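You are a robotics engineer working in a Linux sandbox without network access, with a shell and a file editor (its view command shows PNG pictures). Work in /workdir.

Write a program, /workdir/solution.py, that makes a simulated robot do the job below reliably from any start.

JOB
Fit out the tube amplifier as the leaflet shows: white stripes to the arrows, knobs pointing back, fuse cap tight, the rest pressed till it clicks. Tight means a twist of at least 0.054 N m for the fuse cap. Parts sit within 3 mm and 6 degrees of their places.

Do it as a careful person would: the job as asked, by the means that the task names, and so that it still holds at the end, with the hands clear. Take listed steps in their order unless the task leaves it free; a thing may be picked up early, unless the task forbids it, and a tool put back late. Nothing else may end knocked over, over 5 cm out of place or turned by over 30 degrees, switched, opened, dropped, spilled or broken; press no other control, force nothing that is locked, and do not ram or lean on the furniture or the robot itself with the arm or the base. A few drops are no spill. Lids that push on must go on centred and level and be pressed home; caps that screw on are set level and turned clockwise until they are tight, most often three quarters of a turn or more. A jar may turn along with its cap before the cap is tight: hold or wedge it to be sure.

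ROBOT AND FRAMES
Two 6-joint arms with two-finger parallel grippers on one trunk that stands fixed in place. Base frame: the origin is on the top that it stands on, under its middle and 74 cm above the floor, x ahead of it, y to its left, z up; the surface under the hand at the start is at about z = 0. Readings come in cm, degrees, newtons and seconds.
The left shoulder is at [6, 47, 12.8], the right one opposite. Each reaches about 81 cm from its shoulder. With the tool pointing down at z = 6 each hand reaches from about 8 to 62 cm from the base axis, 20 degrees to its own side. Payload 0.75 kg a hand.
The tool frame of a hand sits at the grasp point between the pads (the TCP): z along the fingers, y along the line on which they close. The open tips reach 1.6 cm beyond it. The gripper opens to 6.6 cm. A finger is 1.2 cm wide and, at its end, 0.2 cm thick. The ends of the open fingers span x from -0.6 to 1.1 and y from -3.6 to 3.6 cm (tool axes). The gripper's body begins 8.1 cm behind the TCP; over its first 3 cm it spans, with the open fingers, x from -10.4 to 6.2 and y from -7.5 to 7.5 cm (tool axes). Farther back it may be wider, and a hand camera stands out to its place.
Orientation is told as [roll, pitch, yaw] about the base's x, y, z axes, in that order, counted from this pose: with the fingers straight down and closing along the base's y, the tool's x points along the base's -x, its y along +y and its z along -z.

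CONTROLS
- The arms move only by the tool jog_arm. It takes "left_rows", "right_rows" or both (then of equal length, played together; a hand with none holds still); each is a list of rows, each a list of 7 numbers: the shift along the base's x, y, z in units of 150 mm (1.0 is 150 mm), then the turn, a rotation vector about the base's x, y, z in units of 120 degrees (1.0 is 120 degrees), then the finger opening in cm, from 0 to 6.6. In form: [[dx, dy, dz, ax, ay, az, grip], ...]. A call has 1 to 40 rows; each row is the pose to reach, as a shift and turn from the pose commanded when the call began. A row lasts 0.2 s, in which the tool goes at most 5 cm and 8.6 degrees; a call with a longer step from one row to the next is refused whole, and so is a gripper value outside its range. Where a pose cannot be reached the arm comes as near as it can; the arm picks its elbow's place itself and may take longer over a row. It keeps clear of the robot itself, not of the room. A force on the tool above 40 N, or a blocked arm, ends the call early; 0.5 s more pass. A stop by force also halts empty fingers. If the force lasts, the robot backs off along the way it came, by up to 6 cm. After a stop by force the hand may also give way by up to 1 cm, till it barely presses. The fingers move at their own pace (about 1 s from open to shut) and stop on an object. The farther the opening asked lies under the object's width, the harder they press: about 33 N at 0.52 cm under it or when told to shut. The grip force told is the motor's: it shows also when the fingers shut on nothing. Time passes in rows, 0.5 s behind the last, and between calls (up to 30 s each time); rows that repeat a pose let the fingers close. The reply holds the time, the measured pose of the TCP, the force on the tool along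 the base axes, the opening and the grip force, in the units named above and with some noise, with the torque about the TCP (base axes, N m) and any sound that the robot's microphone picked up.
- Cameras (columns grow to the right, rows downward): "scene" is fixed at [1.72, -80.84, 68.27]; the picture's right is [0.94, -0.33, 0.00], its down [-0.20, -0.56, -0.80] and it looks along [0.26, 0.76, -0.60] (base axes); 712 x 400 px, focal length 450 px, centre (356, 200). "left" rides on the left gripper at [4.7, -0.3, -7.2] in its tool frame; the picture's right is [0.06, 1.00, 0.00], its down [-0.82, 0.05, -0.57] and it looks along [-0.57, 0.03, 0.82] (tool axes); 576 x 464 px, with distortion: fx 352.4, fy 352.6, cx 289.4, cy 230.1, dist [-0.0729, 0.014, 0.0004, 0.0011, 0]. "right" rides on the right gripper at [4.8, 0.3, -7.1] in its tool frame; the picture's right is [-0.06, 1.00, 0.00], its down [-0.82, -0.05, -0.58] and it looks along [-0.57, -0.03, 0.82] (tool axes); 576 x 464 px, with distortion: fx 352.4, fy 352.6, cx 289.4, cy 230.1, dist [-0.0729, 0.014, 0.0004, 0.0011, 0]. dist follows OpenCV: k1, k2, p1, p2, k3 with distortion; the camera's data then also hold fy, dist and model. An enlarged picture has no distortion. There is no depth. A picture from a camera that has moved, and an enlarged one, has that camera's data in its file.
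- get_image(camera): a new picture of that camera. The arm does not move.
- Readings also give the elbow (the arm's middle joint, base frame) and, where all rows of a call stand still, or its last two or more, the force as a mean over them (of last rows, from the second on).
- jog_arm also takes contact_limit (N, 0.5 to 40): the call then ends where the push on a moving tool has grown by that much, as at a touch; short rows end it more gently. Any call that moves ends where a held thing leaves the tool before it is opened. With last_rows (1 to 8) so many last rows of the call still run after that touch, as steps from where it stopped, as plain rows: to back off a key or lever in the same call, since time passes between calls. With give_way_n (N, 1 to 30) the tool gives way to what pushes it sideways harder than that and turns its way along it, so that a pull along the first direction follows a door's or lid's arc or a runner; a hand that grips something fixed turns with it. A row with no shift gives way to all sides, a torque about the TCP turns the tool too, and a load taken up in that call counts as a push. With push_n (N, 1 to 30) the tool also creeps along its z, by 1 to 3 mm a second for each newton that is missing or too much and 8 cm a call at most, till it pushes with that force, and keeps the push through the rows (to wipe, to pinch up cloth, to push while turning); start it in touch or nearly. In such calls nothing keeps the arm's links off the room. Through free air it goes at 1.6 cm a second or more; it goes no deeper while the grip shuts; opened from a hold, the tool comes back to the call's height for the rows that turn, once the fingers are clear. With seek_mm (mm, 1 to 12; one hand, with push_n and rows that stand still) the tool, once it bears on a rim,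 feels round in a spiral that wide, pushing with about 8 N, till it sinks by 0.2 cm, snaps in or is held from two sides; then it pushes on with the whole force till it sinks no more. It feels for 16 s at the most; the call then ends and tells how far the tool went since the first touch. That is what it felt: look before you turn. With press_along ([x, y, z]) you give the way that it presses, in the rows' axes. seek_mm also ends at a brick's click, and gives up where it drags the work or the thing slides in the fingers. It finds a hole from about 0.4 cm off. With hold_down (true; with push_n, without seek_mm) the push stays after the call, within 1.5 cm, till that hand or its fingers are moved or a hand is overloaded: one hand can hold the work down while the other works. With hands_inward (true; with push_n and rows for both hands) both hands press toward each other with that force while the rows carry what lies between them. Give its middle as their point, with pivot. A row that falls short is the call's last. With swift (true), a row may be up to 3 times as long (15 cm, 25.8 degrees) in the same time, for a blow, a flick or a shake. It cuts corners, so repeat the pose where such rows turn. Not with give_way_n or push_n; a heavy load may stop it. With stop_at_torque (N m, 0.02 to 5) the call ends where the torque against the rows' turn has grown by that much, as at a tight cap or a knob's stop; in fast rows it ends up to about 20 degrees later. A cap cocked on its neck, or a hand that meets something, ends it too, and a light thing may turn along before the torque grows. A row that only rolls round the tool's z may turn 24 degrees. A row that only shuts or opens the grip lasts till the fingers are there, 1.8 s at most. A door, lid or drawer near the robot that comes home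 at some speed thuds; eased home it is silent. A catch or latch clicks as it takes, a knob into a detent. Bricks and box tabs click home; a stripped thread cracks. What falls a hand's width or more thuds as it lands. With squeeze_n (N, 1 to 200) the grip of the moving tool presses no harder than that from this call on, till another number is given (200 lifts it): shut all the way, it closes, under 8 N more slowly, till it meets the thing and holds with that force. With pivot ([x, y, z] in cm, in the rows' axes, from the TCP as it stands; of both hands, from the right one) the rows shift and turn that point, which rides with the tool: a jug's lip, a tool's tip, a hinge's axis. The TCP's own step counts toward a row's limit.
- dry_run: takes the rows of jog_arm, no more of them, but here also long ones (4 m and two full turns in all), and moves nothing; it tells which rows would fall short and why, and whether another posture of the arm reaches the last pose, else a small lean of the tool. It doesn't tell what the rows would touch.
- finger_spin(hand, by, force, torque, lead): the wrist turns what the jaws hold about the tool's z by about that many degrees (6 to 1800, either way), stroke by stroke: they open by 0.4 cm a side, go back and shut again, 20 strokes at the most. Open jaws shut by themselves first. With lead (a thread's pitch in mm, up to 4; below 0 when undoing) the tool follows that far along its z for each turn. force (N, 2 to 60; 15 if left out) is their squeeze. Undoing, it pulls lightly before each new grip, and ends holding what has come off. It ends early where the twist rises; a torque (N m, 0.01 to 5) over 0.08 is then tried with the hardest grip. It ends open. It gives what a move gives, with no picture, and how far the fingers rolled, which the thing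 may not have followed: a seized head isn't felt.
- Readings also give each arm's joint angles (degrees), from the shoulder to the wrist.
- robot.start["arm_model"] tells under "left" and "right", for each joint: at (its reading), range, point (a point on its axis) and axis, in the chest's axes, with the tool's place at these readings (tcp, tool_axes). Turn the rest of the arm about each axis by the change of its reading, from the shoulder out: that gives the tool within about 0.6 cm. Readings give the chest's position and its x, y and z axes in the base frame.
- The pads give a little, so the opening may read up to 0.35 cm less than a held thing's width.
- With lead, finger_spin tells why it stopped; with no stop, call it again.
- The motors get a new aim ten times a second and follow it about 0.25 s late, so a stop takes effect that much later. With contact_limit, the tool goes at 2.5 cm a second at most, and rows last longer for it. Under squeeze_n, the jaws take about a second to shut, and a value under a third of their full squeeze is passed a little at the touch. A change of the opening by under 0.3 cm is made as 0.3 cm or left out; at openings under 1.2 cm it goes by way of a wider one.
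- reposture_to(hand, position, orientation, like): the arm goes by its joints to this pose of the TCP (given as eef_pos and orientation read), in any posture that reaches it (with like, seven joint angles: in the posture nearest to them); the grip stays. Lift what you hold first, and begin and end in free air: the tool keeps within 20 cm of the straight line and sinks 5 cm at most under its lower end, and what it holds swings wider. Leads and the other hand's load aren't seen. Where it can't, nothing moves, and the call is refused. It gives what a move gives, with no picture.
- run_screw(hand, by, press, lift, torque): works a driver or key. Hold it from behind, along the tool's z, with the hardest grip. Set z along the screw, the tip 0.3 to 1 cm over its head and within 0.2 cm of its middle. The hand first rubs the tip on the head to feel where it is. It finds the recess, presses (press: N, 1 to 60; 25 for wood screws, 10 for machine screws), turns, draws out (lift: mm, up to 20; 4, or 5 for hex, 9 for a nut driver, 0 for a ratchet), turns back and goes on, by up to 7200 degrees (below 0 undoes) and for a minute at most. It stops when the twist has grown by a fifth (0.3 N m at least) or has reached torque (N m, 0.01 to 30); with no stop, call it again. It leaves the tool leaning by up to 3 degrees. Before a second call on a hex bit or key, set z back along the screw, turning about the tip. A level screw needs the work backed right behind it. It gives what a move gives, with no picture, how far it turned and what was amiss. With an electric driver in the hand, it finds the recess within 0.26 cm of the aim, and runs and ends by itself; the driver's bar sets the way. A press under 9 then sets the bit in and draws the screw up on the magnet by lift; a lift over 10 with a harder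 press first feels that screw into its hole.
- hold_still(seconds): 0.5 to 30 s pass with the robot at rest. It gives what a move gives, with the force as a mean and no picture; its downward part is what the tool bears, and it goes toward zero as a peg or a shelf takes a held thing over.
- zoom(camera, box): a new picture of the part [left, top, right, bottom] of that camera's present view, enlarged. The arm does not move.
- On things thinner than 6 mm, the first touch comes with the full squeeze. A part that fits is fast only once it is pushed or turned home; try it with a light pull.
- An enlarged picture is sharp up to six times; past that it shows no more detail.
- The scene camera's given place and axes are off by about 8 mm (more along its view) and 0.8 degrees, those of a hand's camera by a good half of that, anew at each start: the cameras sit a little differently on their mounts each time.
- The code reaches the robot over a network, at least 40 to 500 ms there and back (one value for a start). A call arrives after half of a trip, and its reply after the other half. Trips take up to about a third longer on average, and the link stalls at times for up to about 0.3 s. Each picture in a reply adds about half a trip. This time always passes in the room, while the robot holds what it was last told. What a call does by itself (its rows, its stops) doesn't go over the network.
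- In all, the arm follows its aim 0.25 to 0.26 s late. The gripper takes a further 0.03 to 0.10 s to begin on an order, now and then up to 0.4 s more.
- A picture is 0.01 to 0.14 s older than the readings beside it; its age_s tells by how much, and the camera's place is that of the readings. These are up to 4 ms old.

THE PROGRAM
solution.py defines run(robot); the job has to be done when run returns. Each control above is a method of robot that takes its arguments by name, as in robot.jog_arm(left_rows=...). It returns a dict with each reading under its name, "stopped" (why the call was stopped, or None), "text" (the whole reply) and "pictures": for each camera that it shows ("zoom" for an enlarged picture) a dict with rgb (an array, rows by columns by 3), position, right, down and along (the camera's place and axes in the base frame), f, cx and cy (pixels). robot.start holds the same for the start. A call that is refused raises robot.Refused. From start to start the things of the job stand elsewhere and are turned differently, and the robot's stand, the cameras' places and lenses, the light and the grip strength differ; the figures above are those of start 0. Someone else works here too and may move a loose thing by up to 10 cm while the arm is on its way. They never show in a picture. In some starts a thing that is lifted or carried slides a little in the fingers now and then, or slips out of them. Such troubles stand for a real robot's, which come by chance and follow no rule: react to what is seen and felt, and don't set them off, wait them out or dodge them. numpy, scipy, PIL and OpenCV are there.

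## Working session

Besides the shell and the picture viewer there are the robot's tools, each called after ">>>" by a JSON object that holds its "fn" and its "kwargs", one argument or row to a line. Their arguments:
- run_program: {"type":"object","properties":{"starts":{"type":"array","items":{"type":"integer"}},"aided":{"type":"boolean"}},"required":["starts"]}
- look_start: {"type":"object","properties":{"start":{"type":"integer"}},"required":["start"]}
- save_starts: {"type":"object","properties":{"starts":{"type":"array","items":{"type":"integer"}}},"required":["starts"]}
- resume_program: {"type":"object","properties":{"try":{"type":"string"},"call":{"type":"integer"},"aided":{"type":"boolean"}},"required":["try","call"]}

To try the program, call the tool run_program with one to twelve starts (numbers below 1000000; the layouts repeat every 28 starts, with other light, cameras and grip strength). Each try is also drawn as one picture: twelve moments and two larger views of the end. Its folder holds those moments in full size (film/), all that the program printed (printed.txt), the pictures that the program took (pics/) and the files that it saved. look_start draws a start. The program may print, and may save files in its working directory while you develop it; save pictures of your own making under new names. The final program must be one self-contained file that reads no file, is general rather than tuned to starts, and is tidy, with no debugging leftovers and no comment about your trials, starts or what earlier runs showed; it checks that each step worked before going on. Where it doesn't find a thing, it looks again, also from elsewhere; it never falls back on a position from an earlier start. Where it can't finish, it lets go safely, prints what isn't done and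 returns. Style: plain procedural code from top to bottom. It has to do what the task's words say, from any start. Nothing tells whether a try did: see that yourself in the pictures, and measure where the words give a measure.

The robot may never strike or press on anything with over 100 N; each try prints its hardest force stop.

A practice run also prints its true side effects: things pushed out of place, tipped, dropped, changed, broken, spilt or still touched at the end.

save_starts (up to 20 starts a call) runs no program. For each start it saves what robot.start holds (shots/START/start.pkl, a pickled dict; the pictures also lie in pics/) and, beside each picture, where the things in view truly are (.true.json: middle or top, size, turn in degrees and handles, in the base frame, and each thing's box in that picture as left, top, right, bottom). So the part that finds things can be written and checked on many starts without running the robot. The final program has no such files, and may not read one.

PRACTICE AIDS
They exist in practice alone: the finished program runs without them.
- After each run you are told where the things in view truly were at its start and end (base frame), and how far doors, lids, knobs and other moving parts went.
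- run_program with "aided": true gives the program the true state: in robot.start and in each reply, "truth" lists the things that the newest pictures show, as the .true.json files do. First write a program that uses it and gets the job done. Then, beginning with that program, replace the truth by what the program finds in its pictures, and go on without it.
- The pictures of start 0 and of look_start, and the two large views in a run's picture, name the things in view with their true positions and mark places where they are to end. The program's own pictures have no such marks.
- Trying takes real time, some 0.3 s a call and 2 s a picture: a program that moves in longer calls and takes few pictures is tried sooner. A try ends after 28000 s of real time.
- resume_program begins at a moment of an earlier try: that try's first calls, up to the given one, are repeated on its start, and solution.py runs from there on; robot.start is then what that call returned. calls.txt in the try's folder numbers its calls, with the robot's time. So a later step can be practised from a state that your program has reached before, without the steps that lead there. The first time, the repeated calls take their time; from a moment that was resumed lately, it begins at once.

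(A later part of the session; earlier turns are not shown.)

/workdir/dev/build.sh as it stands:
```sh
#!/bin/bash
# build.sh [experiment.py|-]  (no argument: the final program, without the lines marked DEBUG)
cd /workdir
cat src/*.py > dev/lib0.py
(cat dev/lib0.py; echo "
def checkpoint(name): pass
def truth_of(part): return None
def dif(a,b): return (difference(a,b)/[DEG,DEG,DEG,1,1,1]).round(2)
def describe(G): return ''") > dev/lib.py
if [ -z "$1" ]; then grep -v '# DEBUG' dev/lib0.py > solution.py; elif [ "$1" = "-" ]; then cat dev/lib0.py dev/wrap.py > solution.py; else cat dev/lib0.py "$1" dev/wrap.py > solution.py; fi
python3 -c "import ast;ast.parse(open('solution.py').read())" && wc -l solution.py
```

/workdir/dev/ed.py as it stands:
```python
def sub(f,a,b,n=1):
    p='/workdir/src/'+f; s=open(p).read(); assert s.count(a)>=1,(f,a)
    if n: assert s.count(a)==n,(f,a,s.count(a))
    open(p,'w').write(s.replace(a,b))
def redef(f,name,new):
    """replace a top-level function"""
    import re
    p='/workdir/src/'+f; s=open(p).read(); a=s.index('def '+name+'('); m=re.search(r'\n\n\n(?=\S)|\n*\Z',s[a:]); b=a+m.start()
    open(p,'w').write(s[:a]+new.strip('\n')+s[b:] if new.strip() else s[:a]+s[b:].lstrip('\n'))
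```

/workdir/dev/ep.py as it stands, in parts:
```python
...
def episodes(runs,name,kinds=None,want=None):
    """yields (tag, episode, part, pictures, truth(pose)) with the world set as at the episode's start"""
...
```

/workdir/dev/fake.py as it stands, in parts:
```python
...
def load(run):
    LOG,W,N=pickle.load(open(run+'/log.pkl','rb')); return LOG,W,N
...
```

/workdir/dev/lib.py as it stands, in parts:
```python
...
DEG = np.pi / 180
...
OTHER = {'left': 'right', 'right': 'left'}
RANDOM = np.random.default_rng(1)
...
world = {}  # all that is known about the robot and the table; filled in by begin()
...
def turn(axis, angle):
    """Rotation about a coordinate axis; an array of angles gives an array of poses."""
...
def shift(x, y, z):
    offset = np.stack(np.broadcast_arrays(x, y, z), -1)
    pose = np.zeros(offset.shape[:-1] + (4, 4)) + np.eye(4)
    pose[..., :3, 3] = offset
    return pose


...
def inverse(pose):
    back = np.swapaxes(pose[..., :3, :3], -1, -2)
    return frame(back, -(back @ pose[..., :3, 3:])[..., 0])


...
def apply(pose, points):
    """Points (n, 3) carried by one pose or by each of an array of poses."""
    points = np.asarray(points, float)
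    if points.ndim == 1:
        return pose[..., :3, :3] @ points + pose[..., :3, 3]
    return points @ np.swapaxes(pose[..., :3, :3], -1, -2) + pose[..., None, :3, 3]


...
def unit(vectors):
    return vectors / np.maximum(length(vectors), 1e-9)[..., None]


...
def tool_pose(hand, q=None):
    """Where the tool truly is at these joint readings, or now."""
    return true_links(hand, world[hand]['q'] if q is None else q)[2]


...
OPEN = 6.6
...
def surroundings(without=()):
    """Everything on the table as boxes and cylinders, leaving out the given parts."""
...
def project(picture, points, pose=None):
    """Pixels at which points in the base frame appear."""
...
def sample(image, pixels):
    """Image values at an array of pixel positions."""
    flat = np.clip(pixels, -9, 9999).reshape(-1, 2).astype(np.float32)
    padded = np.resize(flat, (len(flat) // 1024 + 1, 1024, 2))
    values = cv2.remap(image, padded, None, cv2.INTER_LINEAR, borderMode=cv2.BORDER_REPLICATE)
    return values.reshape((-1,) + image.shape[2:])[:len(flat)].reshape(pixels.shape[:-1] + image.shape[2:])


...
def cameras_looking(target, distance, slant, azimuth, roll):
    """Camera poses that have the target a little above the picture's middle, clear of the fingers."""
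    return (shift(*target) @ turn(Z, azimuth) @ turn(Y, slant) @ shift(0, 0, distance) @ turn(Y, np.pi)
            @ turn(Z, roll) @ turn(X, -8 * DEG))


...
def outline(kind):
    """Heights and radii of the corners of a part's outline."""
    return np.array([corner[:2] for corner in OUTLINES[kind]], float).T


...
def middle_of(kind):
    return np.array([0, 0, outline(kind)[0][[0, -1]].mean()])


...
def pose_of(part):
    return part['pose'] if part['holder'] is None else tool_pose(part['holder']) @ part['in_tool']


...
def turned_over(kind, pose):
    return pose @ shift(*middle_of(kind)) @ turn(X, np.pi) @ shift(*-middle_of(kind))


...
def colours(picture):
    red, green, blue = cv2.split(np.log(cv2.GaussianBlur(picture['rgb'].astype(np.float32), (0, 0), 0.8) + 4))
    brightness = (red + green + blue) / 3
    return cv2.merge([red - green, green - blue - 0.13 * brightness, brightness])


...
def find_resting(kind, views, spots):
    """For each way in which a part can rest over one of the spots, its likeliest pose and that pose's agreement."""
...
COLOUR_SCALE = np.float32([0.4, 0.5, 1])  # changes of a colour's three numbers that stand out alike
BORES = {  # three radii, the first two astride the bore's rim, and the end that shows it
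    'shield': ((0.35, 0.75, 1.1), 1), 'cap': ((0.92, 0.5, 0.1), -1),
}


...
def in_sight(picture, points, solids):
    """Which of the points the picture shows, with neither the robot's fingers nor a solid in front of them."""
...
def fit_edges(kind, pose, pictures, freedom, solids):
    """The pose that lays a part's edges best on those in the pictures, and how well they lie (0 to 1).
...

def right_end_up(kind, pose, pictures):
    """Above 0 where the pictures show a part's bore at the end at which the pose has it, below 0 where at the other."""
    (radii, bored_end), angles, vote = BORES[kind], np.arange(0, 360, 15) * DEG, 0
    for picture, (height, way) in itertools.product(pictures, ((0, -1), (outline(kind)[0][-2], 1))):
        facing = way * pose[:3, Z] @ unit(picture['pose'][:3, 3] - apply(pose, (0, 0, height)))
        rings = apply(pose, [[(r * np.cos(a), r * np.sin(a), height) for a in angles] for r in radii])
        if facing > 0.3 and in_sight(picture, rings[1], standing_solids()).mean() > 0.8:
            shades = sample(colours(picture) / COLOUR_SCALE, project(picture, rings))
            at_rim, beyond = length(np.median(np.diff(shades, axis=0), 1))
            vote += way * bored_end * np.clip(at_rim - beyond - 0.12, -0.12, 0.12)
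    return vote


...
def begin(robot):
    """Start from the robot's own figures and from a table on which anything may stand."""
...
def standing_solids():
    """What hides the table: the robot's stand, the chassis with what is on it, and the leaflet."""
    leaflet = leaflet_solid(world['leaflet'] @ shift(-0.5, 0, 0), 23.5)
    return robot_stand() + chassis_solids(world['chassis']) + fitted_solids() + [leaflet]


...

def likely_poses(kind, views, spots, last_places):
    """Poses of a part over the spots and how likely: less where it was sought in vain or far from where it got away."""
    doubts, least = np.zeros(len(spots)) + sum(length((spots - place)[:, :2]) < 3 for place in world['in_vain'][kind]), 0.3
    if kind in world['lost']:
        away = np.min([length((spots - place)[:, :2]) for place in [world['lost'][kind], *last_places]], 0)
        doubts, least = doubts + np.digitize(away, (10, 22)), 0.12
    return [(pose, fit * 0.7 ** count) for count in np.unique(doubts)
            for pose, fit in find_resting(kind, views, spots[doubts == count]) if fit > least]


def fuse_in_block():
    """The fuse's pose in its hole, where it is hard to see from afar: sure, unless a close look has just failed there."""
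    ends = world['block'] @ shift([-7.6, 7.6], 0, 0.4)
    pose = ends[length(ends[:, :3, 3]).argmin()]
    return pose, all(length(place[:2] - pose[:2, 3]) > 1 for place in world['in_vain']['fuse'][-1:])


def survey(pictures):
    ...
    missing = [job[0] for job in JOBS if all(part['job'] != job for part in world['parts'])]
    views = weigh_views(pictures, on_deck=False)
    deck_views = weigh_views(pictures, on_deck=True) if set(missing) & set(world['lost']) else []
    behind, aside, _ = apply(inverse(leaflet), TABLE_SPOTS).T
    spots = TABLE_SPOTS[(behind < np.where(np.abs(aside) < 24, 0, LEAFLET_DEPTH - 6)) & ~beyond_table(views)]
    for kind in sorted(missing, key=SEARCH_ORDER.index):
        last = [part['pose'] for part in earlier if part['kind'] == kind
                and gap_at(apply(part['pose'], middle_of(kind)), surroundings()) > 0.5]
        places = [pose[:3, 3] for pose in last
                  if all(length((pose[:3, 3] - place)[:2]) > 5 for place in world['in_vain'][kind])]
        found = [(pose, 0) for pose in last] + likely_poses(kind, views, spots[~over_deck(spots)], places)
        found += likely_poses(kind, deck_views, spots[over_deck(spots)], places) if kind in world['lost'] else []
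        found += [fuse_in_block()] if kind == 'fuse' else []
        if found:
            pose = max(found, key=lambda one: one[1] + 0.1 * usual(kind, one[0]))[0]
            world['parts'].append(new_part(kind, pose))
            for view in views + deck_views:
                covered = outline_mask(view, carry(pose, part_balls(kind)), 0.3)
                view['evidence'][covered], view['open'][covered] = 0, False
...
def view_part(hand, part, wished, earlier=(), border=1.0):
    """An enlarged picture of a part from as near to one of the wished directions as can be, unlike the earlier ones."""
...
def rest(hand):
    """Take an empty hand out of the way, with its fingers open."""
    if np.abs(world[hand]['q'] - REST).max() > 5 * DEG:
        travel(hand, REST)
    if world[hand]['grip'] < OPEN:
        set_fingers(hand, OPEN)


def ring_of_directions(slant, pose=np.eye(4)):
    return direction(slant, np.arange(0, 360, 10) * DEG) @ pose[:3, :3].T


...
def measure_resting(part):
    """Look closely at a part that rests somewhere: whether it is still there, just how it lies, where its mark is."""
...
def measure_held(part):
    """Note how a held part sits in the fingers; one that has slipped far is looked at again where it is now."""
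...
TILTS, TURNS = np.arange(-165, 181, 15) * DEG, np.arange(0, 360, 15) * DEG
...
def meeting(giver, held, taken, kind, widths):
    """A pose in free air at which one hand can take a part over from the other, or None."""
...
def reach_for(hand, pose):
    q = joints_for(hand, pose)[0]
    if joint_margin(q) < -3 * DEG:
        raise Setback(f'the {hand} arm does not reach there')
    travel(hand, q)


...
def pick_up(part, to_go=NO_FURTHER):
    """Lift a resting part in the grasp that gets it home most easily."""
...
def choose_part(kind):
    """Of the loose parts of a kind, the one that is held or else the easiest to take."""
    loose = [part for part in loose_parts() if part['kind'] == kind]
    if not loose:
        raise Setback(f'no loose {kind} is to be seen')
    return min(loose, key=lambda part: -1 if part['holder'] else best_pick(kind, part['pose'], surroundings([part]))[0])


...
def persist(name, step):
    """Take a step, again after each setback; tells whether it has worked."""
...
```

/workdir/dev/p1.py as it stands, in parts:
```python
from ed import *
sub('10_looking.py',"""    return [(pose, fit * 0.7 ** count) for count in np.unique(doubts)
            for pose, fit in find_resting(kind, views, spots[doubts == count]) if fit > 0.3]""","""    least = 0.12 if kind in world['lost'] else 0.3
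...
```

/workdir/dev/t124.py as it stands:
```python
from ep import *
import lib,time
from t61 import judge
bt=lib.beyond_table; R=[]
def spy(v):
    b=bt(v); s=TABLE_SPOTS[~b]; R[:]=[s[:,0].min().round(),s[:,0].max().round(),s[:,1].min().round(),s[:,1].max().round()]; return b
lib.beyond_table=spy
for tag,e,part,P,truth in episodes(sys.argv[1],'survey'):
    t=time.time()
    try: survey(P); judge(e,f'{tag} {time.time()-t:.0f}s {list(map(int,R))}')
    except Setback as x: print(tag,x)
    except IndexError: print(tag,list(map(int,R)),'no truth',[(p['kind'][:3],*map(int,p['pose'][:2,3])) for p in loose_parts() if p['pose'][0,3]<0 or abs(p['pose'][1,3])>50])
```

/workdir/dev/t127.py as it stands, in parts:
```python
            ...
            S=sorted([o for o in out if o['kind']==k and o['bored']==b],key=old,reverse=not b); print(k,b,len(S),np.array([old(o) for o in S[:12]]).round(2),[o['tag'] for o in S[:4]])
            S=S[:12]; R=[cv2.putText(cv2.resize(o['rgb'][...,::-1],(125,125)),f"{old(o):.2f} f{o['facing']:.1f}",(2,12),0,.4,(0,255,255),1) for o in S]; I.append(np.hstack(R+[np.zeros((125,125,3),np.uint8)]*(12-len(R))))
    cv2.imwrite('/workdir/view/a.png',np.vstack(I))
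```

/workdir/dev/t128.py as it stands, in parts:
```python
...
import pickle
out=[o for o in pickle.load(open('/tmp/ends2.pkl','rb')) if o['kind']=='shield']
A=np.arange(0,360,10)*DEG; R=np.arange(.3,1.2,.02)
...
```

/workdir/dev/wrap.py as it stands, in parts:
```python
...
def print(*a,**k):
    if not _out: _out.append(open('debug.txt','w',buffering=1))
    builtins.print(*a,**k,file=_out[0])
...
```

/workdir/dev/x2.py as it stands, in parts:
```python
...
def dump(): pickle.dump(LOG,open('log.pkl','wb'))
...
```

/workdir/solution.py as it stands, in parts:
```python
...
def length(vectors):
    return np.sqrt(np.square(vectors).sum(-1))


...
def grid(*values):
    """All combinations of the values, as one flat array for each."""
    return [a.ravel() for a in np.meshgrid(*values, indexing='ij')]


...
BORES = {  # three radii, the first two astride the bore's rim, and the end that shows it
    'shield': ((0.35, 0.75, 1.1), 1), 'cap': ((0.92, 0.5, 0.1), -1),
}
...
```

View /workdir/view/a.png

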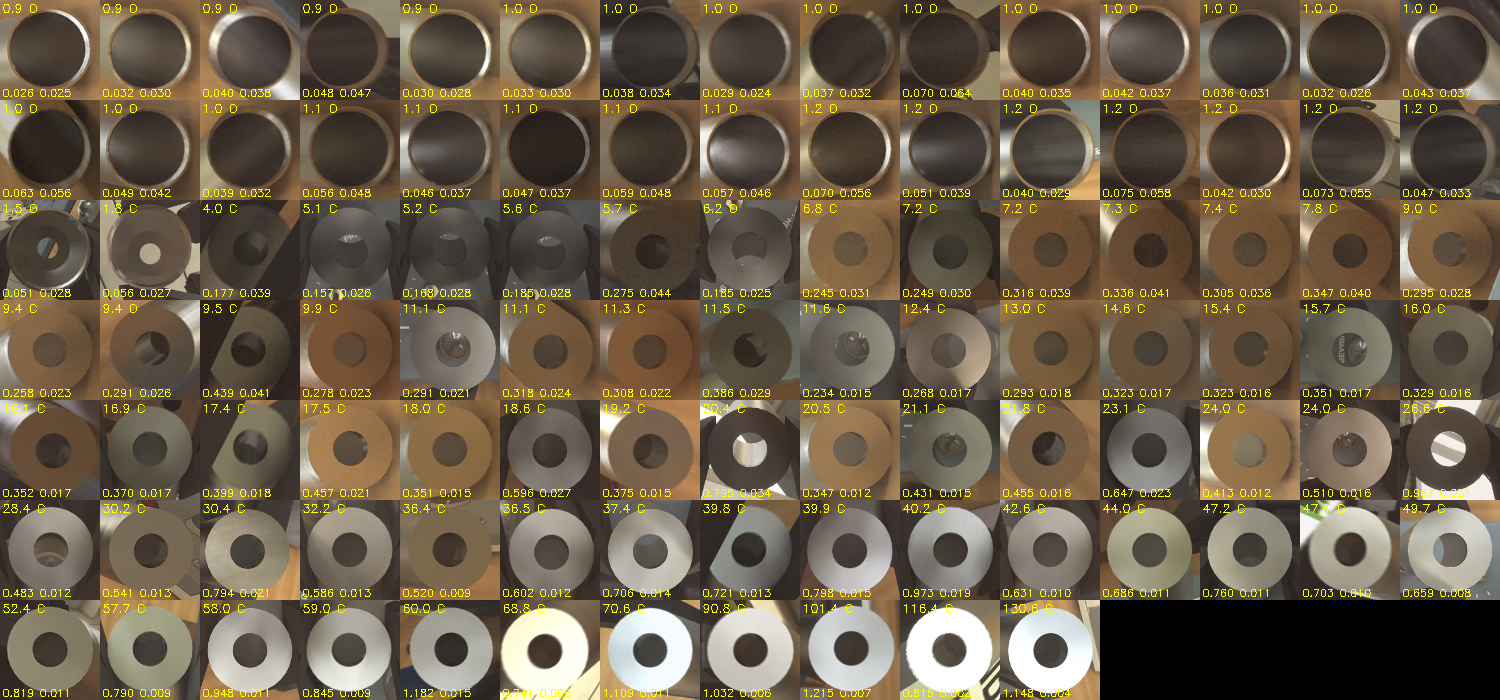

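```bash
cd /workdir; cat dev/e25.py; cat > dev/e28.py <<'E'


def experiment(robot):
    begin(robot); persist('getting ready', get_ready)
    G=np.arange(-1.7,1.701,.02); GX,GY=np.meshgrid(G,G); out=[]
    part=choose_part('cap'); measure_resting(part); pick_up(part); hand=part['holder']
    for n in range(7):
        try:
            slant=[180,150,125,170,140,115,160][n]*DEG
            for azimuth, roll in RANDOM.uniform(0, 2*np.pi, (30,2)):
                viewer = cameras_looking(middle_of('cap'), 20, slant, azimuth, roll) @ inverse(world[OTHER[hand]]['mount'])
                place = meeting(hand, inverse(part['in_tool']), viewer, 'cap', (part['width'], OPEN))
                if place is not None: break
            rest(OTHER[hand]); reach_for(hand, place @ inverse(part['in_tool']))
            if n==0: measure_held(part)
            pose=pose_of(part); p=view_part(OTHER[hand],part,ring_of_directions(slant,pose),border=[1,2.5][n%2])
            pose=fit_edges('cap',pose,[p],np.diag([0.5*DEG]*3+[0.1]*3),surroundings())[0]
            facing=-pose[:3,Z]@unit(p['pose'][:3,3]-pose[:3,3])
            px=project(p,apply(pose,np.stack([GX,GY,GX*0],-1).reshape(-1,3)).reshape(*GX.shape,3))
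            out.append(dict(tag='e28',kind='cap',bored=True,facing=facing,col=sample(colours(p)/COLOUR_SCALE,px),rgb=cv2.remap(p['rgb'],px.astype('f'),None,1)))
        except Setback as x: print(x)
    pickle.dump(out,open('ends.pkl','wb'))
E
dev/build.sh dev/e28.py
```

```text
def survey_knob(part):
    holder,pose=part['holder'],pose_of(part); hand=OTHER[holder]; set_fingers(hand,OPEN)
    for s,a in((45,0),(45,180),(45,35),(45,-35),(45,90),(45,-90),(70,0)):
        try: view_part(hand,part,direction(s*DEG,a*DEG)@pose[:3,:3].T)
        except Setback: pass
    take_picture(holder,apply(pose,middle_of('knob')),size_of('knob')+1); rest(hand)
def experiment(robot):
    begin(robot); _hook('survey_knob'); real=bring_over
    def more(part,job):
        seat=real(part,job); survey_knob(part); return seat
    globals()['bring_over']=more
    if persist('getting ready',get_ready):
        for job in JOBS[-2:]:
            def next_job(setbacks):
                if setbacks: recover(job,setbacks)
                do_job(job)
            persist('knob',next_job); wipe_slate()
    persist('letting go',lambda _:finish())
2713 solution.py
```

>>> {"fn": "run_program", "kwargs": {
  "starts": [330,331,332,333,334,335],
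  "aided": true
}}

```text
start 330: the program ran to its end; ended at 419 s after 131 calls; force stops 0; side effects: amp fuse cap is still touched; picture: runs/063_start330/film.png
truly, at the start (base frame, cm): amplifier chassis middle [35.6, -0.8, 5.9], turned 178.0 degrees; glass fuse middle [26.5, 19.5, 2.0], turned -90.0 degrees; filter capacitor middle [11.7, 15.1, 1.8], turned -31.0 degrees; brown-based rectifier tube middle [49.5, 15.2, 2.1], turned 61.0 degrees; black-based power tube middle [45.7, 33.3, 1.6], turned -63.0 degrees; black-based power tube middle [31.0, 33.8, 1.6], turned -85.0 degrees; small preamp tube middle [47.2, 23.1, 1.0], turned 112.0 degrees; small preamp tube middle [25.7, 39.3, 1.0], turned 87.0 degrees; tube shield middle [29.1, -18.9, 1.4], turned 119.0 degrees; tube shield middle [15.4, -16.3, 1.4], turned -12.0 degrees; fuse cap middle [32.1, -40.5, 1.4], turned 126.0 degrees; pilot lamp jewel middle [50.9, -25.5, 0.9], turned 129.0 degrees; pointer knob middle [36.6, -25.5, 1.0], turned 149.0 degrees; pointer knob middle [34.3, -48.6, 1.0], turned 148.0 degrees; drilled tube block middle [34.0, 19.5, 1.0], turned -90.0 degrees; amplifier leaflet middle [66.9, -7.0, 13.3], turned -91.0 degrees
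truly, at the end (base frame, cm): amplifier chassis middle [35.6, -0.8, 5.9], turned 178.0 degrees; glass fuse middle [26.5, 19.5, 2.0], turned -90.0 degrees; filter capacitor middle [11.7, 15.1, 1.8], turned -31.0 degrees; brown-based rectifier tube middle [49.5, 15.2, 2.1], turned 61.0 degrees; black-based power tube middle [45.7, 33.3, 1.6], turned -63.0 degrees; black-based power tube middle [31.0, 33.8, 1.6], turned -85.0 degrees; small preamp tube middle [47.2, 23.1, 1.0], turned 112.0 degrees; small preamp tube middle [25.7, 39.3, 1.0], turned 87.0 degrees; tube shield middle [29.1, -18.9, 1.4], turned 119.0 degrees; tube shield middle [15.4, -16.3, 1.4], turned -12.0 degrees; fuse cap middle [37.5, -9.5, 24.6], turned -27.0 degrees; pilot lamp jewel middle [50.9, -25.5, 0.9], turned 129.0 degrees; pointer knob middle [36.6, -25.5, 1.0], turned 149.0 degrees; pointer knob middle [34.3, -48.6, 1.0], turned 148.0 degrees; drilled tube block middle [34.0, 19.5, 1.0], turned -90.0 degrees; amplifier leaflet middle [66.9, -7.0, 13.3], turned -91.0 degrees
calls 132 cpu 77 rss 276

start 331: the program ran to its end; ended at 404 s after 136 calls; force stops 0; side effects: amp fuse cap is still touched; picture: runs/063_start331/film.png
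truly, at the start (base frame, cm): amplifier chassis middle [31.3, 2.8, 5.9], turned -91.0 degrees; glass fuse middle [30.3, 32.8, 2.0], turned -93.0 degrees; filter capacitor middle [22.2, 38.1, 1.7], turned 86.0 degrees; brown-based rectifier tube middle [10.5, 17.0, 2.1], turned -172.0 degrees; black-based power tube middle [48.6, 42.9, 1.9], turned 111.0 degrees; black-based power tube middle [47.5, 2.2, 1.6], turned -44.0 degrees; small preamp tube middle [29.3, 43.3, 1.1], turned -2.0 degrees; small preamp tube middle [48.8, 22.9, 1.0], turned 62.0 degrees; tube shield middle [39.0, -23.7, 1.4], turned -82.0 degrees; tube shield middle [48.7, -16.0, 1.4], turned 165.0 degrees; fuse cap middle [19.5, -34.7, 1.4], turned -50.0 degrees; pilot lamp jewel middle [31.9, -22.1, 0.9], turned 26.0 degrees; pointer knob middle [15.6, -9.6, 1.0], turned -116.0 degrees; pointer knob middle [20.1, -18.6, 1.0], turned 85.0 degrees; drilled tube block middle [37.8, 32.4, 1.0], turned -93.0 degrees; amplifier leaflet middle [65.5, 3.4, 13.3], turned -96.0 degrees
truly, at the end (base frame, cm): amplifier chassis middle [31.3, 2.8, 5.9], turned -91.0 degrees; glass fuse middle [30.3, 32.8, 2.0], turned -93.0 degrees; filter capacitor middle [22.2, 38.1, 1.7], turned 86.0 degrees; brown-based rectifier tube middle [10.5, 17.0, 2.1], turned -172.0 degrees; black-based power tube middle [48.6, 42.9, 1.9], turned 111.0 degrees; small preamp tube middle [29.3, 43.3, 1.1], turned -2.0 degrees; small preamp tube middle [48.8, 22.9, 1.0], turned 62.0 degrees; tube shield middle [39.0, -23.7, 1.4], turned -82.0 degrees; tube shield middle [48.7, -16.0, 1.4], turned 165.0 degrees; fuse cap middle [35.3, 5.0, 18.2], turned -22.0 degrees; pilot lamp jewel middle [31.9, -22.1, 0.9], turned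 26.0 degrees; pointer knob middle [15.6, -9.6, 1.0], turned -116.0 degrees; pointer knob middle [20.1, -18.6, 1.0], turned 85.0 degrees; drilled tube block middle [37.8, 32.4, 1.0], turned -93.0 degrees; amplifier leaflet middle [65.5, 3.4, 13.3], turned -96.0 degrees
calls 137 cpu 70 rss 276

start 332: the program ran to its end; ended at 397 s after 133 calls; force stops 0; side effects: amp fuse cap is still touched; picture: runs/063_start332/film.png
truly, at the start (base frame, cm): amplifier chassis middle [32.5, 2.0, 5.9], turned -90.0 degrees; glass fuse middle [26.5, 29.5, 2.0], turned -90.0 degrees; filter capacitor middle [14.7, 33.2, 1.8], turned -30.0 degrees; brown-based rectifier tube middle [53.8, 38.0, 2.1], turned 21.0 degrees; black-based power tube middle [21.7, 29.5, 1.6], turned -179.0 degrees; black-based power tube middle [47.3, 6.7, 1.6], turned 7.0 degrees; small preamp tube middle [27.2, 42.2, 1.0], turned 89.0 degrees; small preamp tube middle [25.5, 21.1, 1.0], turned 3.0 degrees; tube shield middle [17.7, -31.5, 1.4], turned 173.0 degrees; tube shield middle [14.4, -7.6, 1.4], turned -34.0 degrees; fuse cap middle [45.4, -40.8, 1.4], turned -22.0 degrees; pilot lamp jewel middle [30.7, -34.8, 0.9], turned -116.0 degrees; pointer knob middle [37.7, -17.6, 1.0], turned 158.0 degrees; pointer knob middle [30.7, -23.4, 1.0], turned 102.0 degrees; drilled tube block middle [34.0, 29.5, 1.0], turned -90.0 degrees; amplifier leaflet middle [64.7, 5.8, 13.3], turned -91.0 degrees
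truly, at the end (base frame, cm): amplifier chassis middle [32.5, 2.0, 5.9], turned -90.0 degrees; glass fuse middle [26.5, 29.5, 2.0], turned -90.0 degrees; filter capacitor middle [14.7, 33.2, 1.8], turned -30.0 degrees; brown-based rectifier tube middle [53.8, 38.0, 2.1], turned 21.0 degrees; black-based power tube middle [21.7, 29.5, 1.6], turned -179.0 degrees; black-based power tube middle [47.3, 6.7, 1.6], turned 7.0 degrees; small preamp tube middle [27.2, 42.2, 1.0], turned 89.0 degrees; small preamp tube middle [25.5, 21.1, 1.0], turned 3.0 degrees; tube shield middle [17.7, -31.5, 1.4], turned 173.0 degrees; tube shield middle [14.4, -7.6, 1.4], turned -34.0 degrees; fuse cap middle [30.1, 0.7, 20.6], turned 4.0 degrees; pilot lamp jewel middle [30.7, -34.8, 0.9], turned -116.0 degrees; pointer knob middle [37.7, -17.6, 1.0], turned 158.0 degrees; pointer knob middle [30.7, -23.4, 1.0], turned 102.0 degrees; drilled tube block middle [34.0, 29.5, 1.0], turned -90.0 degrees; amplifier leaflet middle [64.7, 5.8, 13.3], turned -91.0 degrees
calls 134 cpu 74 rss 281

start 333: the program ran to its end; ended at 618 s after 213 calls; force stops 0; side effects: amp fuse cap is still touched; picture: runs/063_start333/film.png
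truly, at the start (base frame, cm): amplifier chassis middle [30.2, 13.4, 5.9], turned -91.0 degrees; filter capacitor middle [21.9, 54.8, 1.8], turned 106.0 degrees; brown-based rectifier tube middle [48.3, 18.9, 2.1], turned -7.0 degrees; black-based power tube middle [48.7, 25.9, 1.6], turned 76.0 degrees; black-based power tube middle [27.9, 52.0, 1.6], turned -90.0 degrees; small preamp tube middle [41.6, 47.7, 1.0], turned 153.0 degrees; tube shield middle [7.1, -10.2, 1.4], turned -174.0 degrees; tube shield middle [48.0, 1.7, 1.4], turned -71.0 degrees; fuse cap middle [16.2, 5.8, 1.4], turned -103.0 degrees; pilot lamp jewel middle [22.0, -18.9, 0.9], turned 84.0 degrees; pointer knob middle [33.4, -13.0, 1.0], turned -44.0 degrees; pointer knob middle [18.4, -13.7, 1.0], turned 107.0 degrees; drilled tube block middle [29.5, 38.5, 1.0], turned -90.0 degrees; amplifier leaflet middle [66.0, 8.9, 13.3], turned -86.0 degrees
truly, at the end (base frame, cm): amplifier chassis middle [30.2, 13.4, 5.9], turned -91.0 degrees; glass fuse middle [22.0, 38.5, 2.0], turned -90.0 degrees; filter capacitor middle [21.9, 54.8, 1.8], turned 106.0 degrees; brown-based rectifier tube middle [48.3, 18.9, 2.1], turned -7.0 degrees; black-based power tube middle [48.7, 25.9, 1.6], turned 76.0 degrees; black-based power tube middle [27.9, 52.0, 1.6], turned -90.0 degrees; small preamp tube middle [41.6, 47.7, 1.0], turned 153.0 degrees; small preamp tube middle [18.6, 38.9, 1.0], turned 87.0 degrees; tube shield middle [7.1, -10.2, 1.4], turned -174.0 degrees; tube shield middle [48.0, 1.7, 1.4], turned -71.0 degrees; fuse cap middle [42.1, -5.7, 18.8], turned 159.0 degrees; pilot lamp jewel middle [22.0, -18.9, 0.9], turned 84.0 degrees; pointer knob middle [33.4, -13.0, 1.0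], turned -44.0 degrees; pointer knob middle [18.4, -13.7, 1.0], turned 107.0 degrees; amplifier leaflet middle [66.0, 8.9, 13.3], turned -86.0 degrees
getting ready: the pictures of the chassis do not fit together | calls 214 cpu 80 rss 278

start 334: the program ran to its end; ended at 403 s after 139 calls; force stops 0; side effects: amp fuse cap is still touched; picture: runs/063_start334/film.png
truly, at the start (base frame, cm): amplifier chassis middle [20.1, -8.5, 5.9], turned -92.0 degrees; filter capacitor middle [45.7, 21.6, 1.8], turned -179.0 degrees; brown-based rectifier tube middle [51.5, 14.5, 2.1], turned -166.0 degrees; black-based power tube middle [36.4, 8.1, 1.6], turned -107.0 degrees; black-based power tube middle [42.2, -14.1, 1.6], turned 23.0 degrees; small preamp tube middle [26.0, 33.3, 1.0], turned 19.0 degrees; small preamp tube middle [44.2, -8.5, 1.0], turned -49.0 degrees; tube shield middle [38.0, -30.5, 1.4], turned 19.0 degrees; tube shield middle [7.4, -29.3, 1.4], turned 164.0 degrees; fuse cap middle [54.9, -42.4, 1.4], turned 157.0 degrees; pilot lamp jewel middle [35.4, -23.4, 0.9], turned -150.0 degrees; pointer knob middle [39.7, -4.0, 1.0], turned -111.0 degrees; pointer knob middle [24.0, -43.0, 1.0], turned -99.0 degrees; drilled tube block middle [31.5, 21.3, 1.0], turned -106.0 degrees; amplifier leaflet middle [65.2, -15.2, 13.3], turned -89.0 degrees
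truly, at the end (base frame, cm): amplifier chassis middle [20.1, -8.5, 5.9], turned -92.0 degrees; filter capacitor middle [45.7, 21.6, 1.8], turned -179.0 degrees; brown-based rectifier tube middle [51.5, 14.5, 2.1], turned -166.0 degrees; black-based power tube middle [36.4, 8.1, 1.6], turned -107.0 degrees; black-based power tube middle [42.2, -14.1, 1.6], turned 23.0 degrees; small preamp tube middle [26.0, 33.3, 1.0], turned 19.0 degrees; small preamp tube middle [44.2, -8.5, 1.0], turned -49.0 degrees; tube shield middle [38.0, -30.5, 1.4], turned 19.0 degrees; tube shield middle [7.4, -29.3, 1.4], turned 164.0 degrees; fuse cap middle [34.9, 7.3, 19.4], turned -179.0 degrees; pilot lamp jewel middle [35.4, -23.4, 0.9], turned -150.0 degrees; pointer knob middle [39.7, -4.0, 1.0], turned -111.0 degrees; pointer knob middle [24.0, -43.0, 1.0], turned -99.0 degrees; drilled tube block middle [31.5, 21.3, 1.0], turned -106.0 degrees; amplifier leaflet middle [65.2, -15.2, 13.3], turned -89.0 degrees
calls 140 cpu 74 rss 293

start 335: the program ran to its end; ended at 406 s after 137 calls; force stops 0; side effects: amp fuse cap is still touched; picture: runs/063_start335/film.png
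truly, at the start (base frame, cm): amplifier chassis middle [18.8, -3.7, 5.9], turned -94.0 degrees; filter capacitor middle [28.2, 35.7, 1.8], turned 91.0 degrees; brown-based rectifier tube middle [3.5, 26.6, 2.1], turned -127.0 degrees; black-based power tube middle [36.6, 14.4, 1.6], turned 98.0 degrees; black-based power tube middle [35.7, 2.0, 1.6], turned -166.0 degrees; small preamp tube middle [13.8, 15.9, 1.0], turned -133.0 degrees; small preamp tube middle [37.0, 22.0, 1.0], turned -35.0 degrees; tube shield middle [11.3, -34.3, 1.4], turned 5.0 degrees; tube shield middle [30.7, -25.6, 1.4], turned 46.0 degrees; fuse cap middle [29.7, -35.8, 1.4], turned -87.0 degrees; pilot lamp jewel middle [25.3, -43.0, 0.9], turned 5.0 degrees; pointer knob middle [2.3, -22.4, 1.0], turned -121.0 degrees; pointer knob middle [9.3, -26.2, 1.0], turned 57.0 degrees; amplifier leaflet middle [55.4, 8.0, 13.3], turned -86.0 degrees; drilled tube block middle [24.0, 24.5, 1.0], turned -90.0 degrees
truly, at the end (base frame, cm): amplifier chassis middle [18.8, -3.7, 5.9], turned -94.0 degrees; glass fuse middle [16.5, 24.5, 2.0], turned -90.0 degrees; filter capacitor middle [28.2, 35.7, 1.8], turned 91.0 degrees; brown-based rectifier tube middle [3.5, 26.6, 2.1], turned -127.0 degrees; black-based power tube middle [36.6, 14.4, 1.6], turned 98.0 degrees; black-based power tube middle [35.7, 2.0, 1.6], turned -166.0 degrees; small preamp tube middle [13.8, 15.9, 1.0], turned -133.0 degrees; small preamp tube middle [37.0, 22.0, 1.0], turned -35.0 degrees; tube shield middle [11.3, -34.3, 1.4], turned 5.0 degrees; tube shield middle [30.7, -25.6, 1.4], turned 46.0 degrees; fuse cap middle [22.9, -4.6, 21.6], turned -3.0 degrees; pilot lamp jewel middle [25.3, -43.0, 0.9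], turned 5.0 degrees; pointer knob middle [2.3, -22.4, 1.0], turned -121.0 degrees; pointer knob middle [9.3, -26.2, 1.0], turned 57.0 degrees; drilled tube block middle [24.0, 24.5, 1.0], turned -90.0 degrees; amplifier leaflet middle [55.4, 8.0, 13.3], turned -86.0 degrees
calls 138 cpu 75 rss 280
```

```bash
cd /workdir; cp backup/final_16.py solution.py; cd dev; cat > t129.py <<'E'
from ep import *
import pickle
out=[o for o in pickle.load(open('/tmp/ends2.pkl','rb')) if o['kind']=='cap']+[o for f in sorted(glob.glob('/workdir/runs/063_*/ends.pkl')) for o in pickle.load(open(f,'rb'))]
A=np.arange(0,360,10)*DEG; R=np.arange(.1,1.2,.02); r=R[2:-2]
def polar(o,c): return sample(o['col'],(R[:,None,None]*np.stack([np.cos(A),np.sin(A)],-1)+c+1.7)/.02)
def prof(o): return np.array([np.percentile(length((s:=polar(o,c))[4:]-s[:-4]),35,axis=1) for c in np.c_[(*grid(*[np.arange(-.12,.121,.04)]*2),)]])
A2=np.arange(0,360,15)*DEG
def old(o): a,b=length(np.median(np.diff(sample(o['col'],(np.array(BORES['cap'][0])[:,None,None]*np.stack([np.cos(A2),np.sin(A2)],-1)+1.7)/.02),axis=0),1)); return a-b
for o in out: o['p']=prof(o)
rad=np.median([r[r<.95][o['p'][:,r<.95].max(0).argmax()] for o in out if o['bored']]); print('radius',rad)
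for o in out: o['v']=o['p'][:,np.abs(r-rad)<.03].max()/(np.median(o['p'][:,np.abs(r-rad)<.35])+.005)
B=sorted([o for o in out if o['bored']],key=lambda o:o['v']); T=sorted([o for o in out if not o['bored']],key=lambda o:-o['v'])[:15]
I=[cv2.putText(cv2.putText(cv2.resize(o['rgb'][...,::-1],(100,100)),f"{o['v']:.1f} f{o['facing']:.1f}",(2,12),0,.4,(0,255,255),1),f"{old(o):.2f}",(2,96),0,.4,(0,255,255),1) for o in T+B]
I+=[0*I[0]]*(-len(I)%15); cv2.imwrite('/workdir/view/a.png',np.vstack([np.hstack(I[i:i+15]) for i in range(0,len(I),15)]))
E
rm -f ../view/a.png; OMP_NUM_THREADS=1 python3 t129.py
```

```text
radius 0.7100000000000001
```

View /workdir/view/a.png

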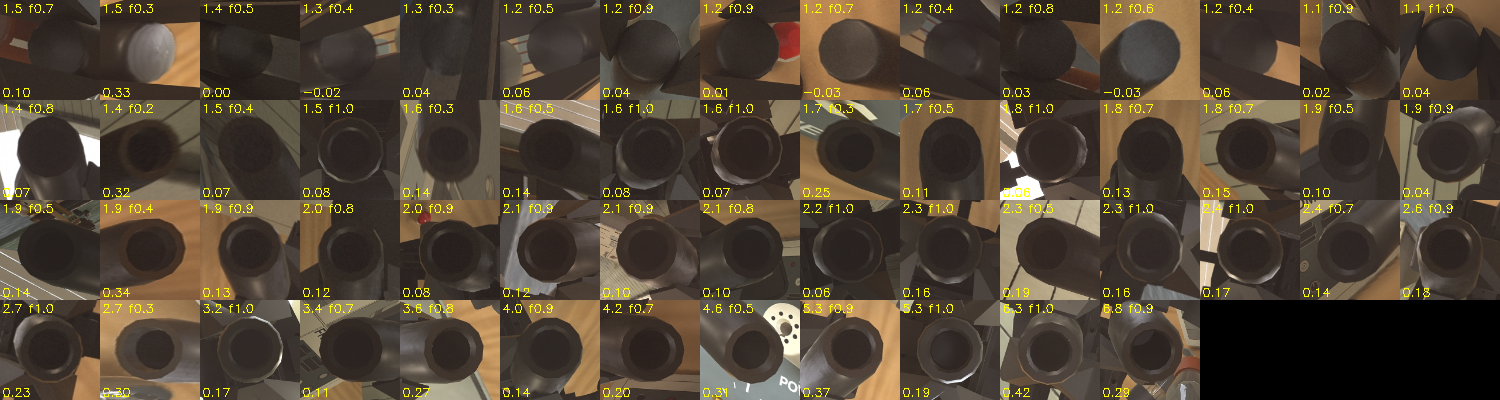

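```bash
cd /workdir/dev; cat > t130.py <<'E'
from ep import *
import pickle
out=pickle.load(open('/tmp/ends2.pkl','rb'))+[o for f in sorted(glob.glob('/workdir/runs/063_*/ends.pkl')) for o in pickle.load(open(f,'rb'))]
RAD={'shield':.58,'cap':.71}; C=np.c_[(*grid(*[np.arange(-.12,.121,.04)]*2),)]
def stat(o,sect,per,base,pct,chan,off):
    A=np.arange(sect*per)*2*np.pi/(sect*per); D=np.stack([np.cos(A),np.sin(A)],-1)
    r=RAD[o['kind']]+np.array([0,-.3,-.2,.2,.3] if off else [0,-.3,-.2])
    pts=C[:,None,None,None]+(r[:,None]+[-base,base])[None,:,:,None,None]*D
    s=sample(o['col'],(pts+1.7)/.02)[...,chan]; s=s.reshape(*s.shape[:3],sect,per,-1).mean(-2)
    g=np.percentile(length(s[:,:,1]-s[:,:,0]),pct,axis=-1)
    return g[:,0].max()/(np.median(g[:,1:])+.005)
for o in out:
    if o['kind']=='shield': o['bored']=stat(o,36,1,.04,35,slice(0,3),1)>2.6
print(sum(o['bored'] for o in out if o['kind']=='shield'))
for sect,per in((36,1),(18,6),(12,8)):
  for base in(.04,.06):
    for pct in(35,50):
      for chan in(slice(0,3),slice(2,3)):
        line=f'{sect} {per} {base} {pct} {chan.start}: '
        for k in RAD:
            v=np.array([[stat(o,sect,per,base,pct,chan,1),o['bored']] for o in out if o['kind']==k and o['facing']>.3]); n,p=np.sort(v[v[:,1]==0,0]),np.sort(v[v[:,1]==1,0])
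            line+=f'{k} neg {np.median(n):.1f} {n[-3:].round(1)} pos {p[:3].round(1)} {np.median(p):.1f} | '
        print(line)
E
OMP_NUM_THREADS=1 python3 t130.py; grep -n "def sample" -A 8 ../src/04_pictures.py
```

```text
69
36 1 0.04 35 0: shield neg 1.1 [1.3 1.3 1.6] pos [3.2 3.8 4.9] 14.0 | cap neg 0.9 [1.3 1.4 1.5] pos [1.3 1.4 1.5] 2.1 | 
36 1 0.04 35 2: shield neg 1.1 [1.3 1.5 1.9] pos [5.  6.8 6.9] 25.6 | cap neg 0.8 [1.5 1.7 1.8] pos [1.4 1.7 1.9] 4.2 | 
36 1 0.04 50 0: shield neg 1.1 [1.3 2.7 3.7] pos [3.2 4.1 5.1] 12.6 | cap neg 0.9 [1.6 1.7 1.8] pos [1.3 1.5 1.5] 2.3 | 
36 1 0.04 50 2: shield neg 1.2 [1.4 3.2 4.9] pos [5.5 6.1 6.9] 22.4 | cap neg 0.9 [1.5 1.7 1.9] pos [1.6 2.  2. ] 4.6 | 
36 1 0.06 35 0: shield neg 1.1 [1.3 1.3 2.2] pos [3.5 4.  4.8] 14.4 | cap neg 0.9 [1.6 1.7 1.7] pos [1.3 1.5 1.5] 2.4 | 
36 1 0.06 35 2: shield neg 1.2 [1.5 1.9 2.5] pos [5.  6.7 6.8] 24.0 | cap neg 0.8 [1.6 1.9 2.1] pos [2.1 2.3 2.5] 4.9 | 
36 1 0.06 50 0: shield neg 1.1 [1.4 3.2 6. ] pos [3.6 4.4 4.8] 12.5 | cap neg 0.9 [2.  2.2 2.3] pos [1.3 1.6 1.6] 2.2 | 
36 1 0.06 50 2: shield neg 1.2 [1.5 4.5 8.2] pos [5.7 6.2 6.6] 22.6 | cap neg 0.8 [2.  2.1 2.4] pos [1.7 2.3 2.4] 4.9 | 
18 6 0.04 35 0: shield neg 1.1 [1.4 1.5 2. ] pos [4.  5.6 5.7] 18.4 | cap neg 0.8 [1.4 1.4 1.7] pos [1.4 1.7 1.8] 2.9 | 
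18 6 0.04 35 2: shield neg 1.1 [1.6 2.1 3. ] pos [5.9 6.6 7.7] 29.2 | cap neg 0.8 [1.7 1.8 2.4] pos [2.  2.2 2.4] 6.1 | 
18 6 0.04 50 0: shield neg 1.1 [1.4 3.8 5.2] pos [4.4 5.6 6.1] 17.8 | cap neg 0.8 [1.9 2.  2.2] pos [1.3 1.8 1.8] 2.9 | 
18 6 0.04 50 2: shield neg 1.2 [1.6 3.5 5.5] pos [6.5 7.6 8.5] 27.0 | cap neg 0.8 [2.  2.2 2.5] pos [1.8 2.5 2.5] 6.1 | 
18 6 0.06 35 0: shield neg 1.1 [1.5 3.2 3.9] pos [4.5 5.  5.4] 19.1 | cap neg 0.8 [1.8 1.8 2. ] pos [1.6 1.9 2.1] 3.2 | 
18 6 0.06 35 2: shield neg 1.2 [1.9 3.6 4.6] pos [6.6 7.1 7.3] 26.5 | cap neg 0.8 [1.9 2.1 2.7] pos [2.6 3.  3.1] 6.7 | 
18 6 0.06 50 0: shield neg 1.1 [1.5 4.4 5.5] pos [4.5 5.6 6. ] 17.2 | cap neg 0.8 [2.6 2.6 3.3] pos [1.4 1.8 2. ] 2.9 | 
18 6 0.06 50 2: shield neg 1.3 [1.7 5.5 6.5] pos [6.2 7.  7.2] 25.1 | cap neg 0.8 [2.2 2.6 3.3] pos [2.3 2.7 2.7] 5.9 | 
12 8 0.04 35 0: shield neg 1.1 [1.6 3.3 4.8] pos [5.  5.6 7. ] 20.6 | cap neg 0.8 [1.4 1.6 1.6] pos [1.6 1.7 2.1] 3.1 | 
12 8 0.04 35 2: shield neg 1.2 [1.8 4.3 6.5] pos [7.5 8.5 8.6] 30.6 | cap neg 0.8 [1.6 1.7 2.1] pos [2.4 2.4 2.7] 6.6 | 
12 8 0.04 50 0: shield neg 1.1 [1.6 4.4 5.5] pos [5.  6.3 6.4] 19.6 | cap neg 0.8 [2.1 2.2 2.3] pos [1.5 1.9 2. ] 3.0 | 
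12 8 0.04 50 2: shield neg 1.2 [1.8 4.2 5.9] pos [7.8 8.  8.6] 32.0 | cap neg 0.8 [2.2 2.3 2.5] pos [2.1 2.6 3. ] 6.5 | 
12 8 0.06 35 0: shield neg 1.2 [1.7 4.5 5.1] pos [5.1 5.8 5.8] 20.6 | cap neg 0.8 [1.9 1.9 2.1] pos [1.7 1.9 2.1] 3.4 | 
12 8 0.06 35 2: shield neg 1.3 [1.9 5.2 7.8] pos [7.1 7.4 7.5] 29.6 | cap neg 0.9 [2.1 2.3 2.6] pos [2.8 3.  3. ] 7.4 | 
12 8 0.06 50 0: shield neg 1.2 [1.5 5.3 5.3] pos [5.1 5.5 6. ] 18.4 | cap neg 0.8 [2.6 2.7 2.8] pos [1.4 2.  2.1] 3.0 | 
12 8 0.06 50 2: shield neg 1.3 [1.9 5.8 5.8] pos [6.6 7.1 7.1] 27.3 | cap neg 0.8 [2.5 2.7 2.9] pos [2.3 2.9 3.1] 5.7 | 
33:def sample(image, pixels):
34-    """Image values at an array of pixel positions."""
35-    flat = np.clip(pixels, -9, 9999).reshape(-1, 2).astype(np.float32)
36-    padded = np.resize(flat, (len(flat) // 1024 + 1, 1024, 2))
37-    values = cv2.remap(image, padded, None, cv2.INTER_LINEAR, borderMode=cv2.BORDER_REPLICATE)
38-    return values.reshape((-1,) + image.shape[2:])[:len(flat)].reshape(pixels.shape[:-1] + image.shape[2:])
39-
40-
41-def take_picture(hand, around=None, radius=None):
```

```bash
cd /workdir; cat > /tmp/p.py <<'E'
from ed import *
f='08_fitting.py'
sub(f,"""BORES = {  # three radii, the first two astride the bore's rim, and the end that shows it
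    'shield': ((0.35, 0.75, 1.1), 1), 'cap': ((0.92, 0.5, 0.1), -1),
}
""","""BORES = {'shield': (0.58, 3.2, 1), 'cap': (0.71, 1.9, -1)}  # radius, least sharpness of the rim, the end that shows it
""")
redef(f,'right_end_up','''def rim_sharpness(picture, face, radius):
    """How many times stronger an edge runs round the middle of an end face at a radius than at other radii."""
    middles = shift(*grid(*[np.linspace(-0.12, 0.12, 7)] * 2, [0]))
    ring, side, angle = grid(radius + np.array([0, -0.3, -0.2, 0.2, 0.3]), (-0.05, 0.05), np.arange(0, 360, 10) * DEG)
    points = apply(face @ middles, (ring + side)[:, None] * np.c_[np.cos(angle), np.sin(angle), 0 * angle])
    light = sample(colours(picture)[..., 2], project(picture, points)).reshape(len(middles), 5, 2, -1)
    steps = np.percentile(np.abs(light[:, :, 1] - light[:, :, 0]), 35, axis=-1) + 0.001
    return steps[:, 0].max() / (np.median(steps[:, 1:]) + 0.004)


def right_end_up(kind, pose, pictures):
    """Above 0 where the pictures show a part's bore at the end at which the pose has it, below 0 where at the other."""
    (radius, least, bored_end), vote = BORES[kind], 0
    for picture, (height, way) in itertools.product(pictures, ((0, -1), (outline(kind)[0][-1], 1))):
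        face = pose @ shift(0, 0, height)
        facing = way * face[:3, Z] @ unit(picture['pose'][:3, 3] - face[:3, 3])
        if facing > 0.3 and in_sight(picture, apply(face @ turn(Z, TURNS), (radius, 0, 0)), standing_solids()).mean() > 0.8:
            vote += way * bored_end * np.clip(0.2 * np.log(rim_sharpness(picture, face, radius) / least), -0.12, 0.12)
    return vote
''')
f='10_looking.py'
redef(f,'likely_poses','''def away_from(spots, places):
    """How far each spot is from the nearest of the places, as seen from above."""
    return length(spots[..., None, :2] - np.reshape(places, (-1, 3))[:, :2]).min(-1, initial=np.inf)


def likely_poses(kind, views, spots, last_places):
    """Poses of a part over the spots and how likely they are.

    They are less so where it was sought in vain, on the table's outskirts unless it was last seen
    near by, and far from where it got away.
    """
    in_vain, lost = world['in_vain'][kind], [world['lost'][kind]] if kind in world['lost'] else []
    outskirts = (np.abs(spots[:, Y]) > 55) | (spots[:, X] < -4)
    doubts = sum(away_from(spots, place) < 3 for place in in_vain)
    doubts += 2 * (outskirts & (away_from(spots, last_places + lost) > 13))
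    if lost:
        unrefuted = [place for place in last_places if away_from(place, in_vain) > 5]
        doubts += np.digitize(away_from(spots, unrefuted + lost), (10, 22))
    return [(pose, fit * 0.7 ** count) for count in np.unique(doubts)
            for pose, fit in find_resting(kind, views, spots[doubts == count]) if fit > (0.12 if lost else 0.3)]
''')
sub(f,"""        places = [pose[:3, 3] for pose in last
                  if all(length((pose[:3, 3] - place)[:2]) > 5 for place in world['in_vain'][kind])]
""","""        places = [pose[:3, 3] for pose in last]
""")
sub(f,"return pose, all(length(place[:2] - pose[:2, 3]) > 1 for place in world['in_vain']['fuse'][-1:])","return pose, away_from(pose[:3, 3], world['in_vain']['fuse'][-1:]) > 1")
E
PYTHONPATH=dev python3 /tmp/p.py && dev/build.sh && python3 dev/lint.py && cp solution.py /tmp/cand.py && cp backup/final_16.py solution.py; cd dev; cat > t131.py <<'E'
from ep import *
import lib,importlib.util
spec=importlib.util.spec_from_file_location('old','/workdir/backup/final_16.py'); old=importlib.util.module_from_spec(spec); spec.loader.exec_module(old); old.world=world
R={}
for name in ('measure_resting','measure_held'):
  for tag,e,part,P,truth in episodes('060_* 055_* 051_* 053_*',name,kinds=('shield','cap')):
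    if e['error']: continue
    k=part['kind']; a=e['after'][e['index'][0]]
    if name=='measure_held':
        if len(P)!=3: continue
        h=a['holder']; tool=tool_pose(h,P[-1]['stance'][h][0]); pose=tool@a['in_tool']
        for p in P: p['pose']=tool@inverse(tool_pose(h,p['stance'][h][0]))@p['pose']
    else: pose=a['pose']
    v=[round(float(m.right_end_up(k,pose,P)-m.right_end_up(k,turned_over(k,pose),P)),2) for m in (old,lib)]
    R.setdefault((name,k),[]).append(v)
    if min(v)<0.1 and max(np.abs(v))>0: print(tag,name[8:],k,v)
for k,v in R.items(): print(k,len(v),np.mean(v,0).round(2),(np.array(v)==0).sum(0))
E
(OMP_NUM_THREADS=1 timeout 560 python3 t131.py > /tmp/a.txt 2>&1 &  OMP_NUM_THREADS=1 timeout 560 python3 t124.py '060_start283 060_start29[35] 060_start280 055_start260' > /tmp/b.txt 2>&1; wait); cat /tmp/a.txt /tmp/b.txt | cut -c1-200
```

```text
2586 solution.py
unused top {'run'}
{'robot', 'in_vain', 'tried', 'fixtures', 'back', 'parts', 'calibrated', 'lost', 'chassis', 'clicked', 'block', 'misses', 'leaflet', 'passes', 'marks', 'berth', 'grasps'}
long lines >130: 0 >120: 28 max 124 prints ["print(f'{name}: {setback}')", "print('Not done: ' + ', '.join(kind for kind, _, _ in left_t"]
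no docstring 35 of 213
060/280:570 held shield [0.03, -0.24]
060/280:609 held shield [0.11, -0.38]
060/280:809 held cap [0.07, 0.2]
060/281:941 held cap [0.07, 0.49]
('measure_resting', 'shield') 37 [0.23 0.24] [0 0]
('measure_resting', 'cap') 25 [0.41 0.45] [0 0]
('measure_held', 'shield') 60 [0.22 0.22] [14 14]
('measure_held', 'cap') 27 [0.29 0.25] [0 0]
055/260:78 51s [-14, 66, -61, 58] 13 
055/260:306 80s [-15, 66, -61, 58] 13 
060/280:75 46s [-9, 66, -66, 58] 13 
060/283:75 51s [-3, 66, -71, 56] 13 
060/283:259 60s [-3, 66, -71, 56] 13 
060/283:453 36s [-3, 66, -71, 56] 13 
060/293:78 55s [-18, 62, -71, 55] 13 power off 1.0/0
060/293:1088 16s [-18, 62, -71, 55] 12 
060/295:78 60s [-8, 66, -72, 55] 13 
```

```bash
cd /workdir; dev/build.sh -
```

```text
2708 solution.py
```

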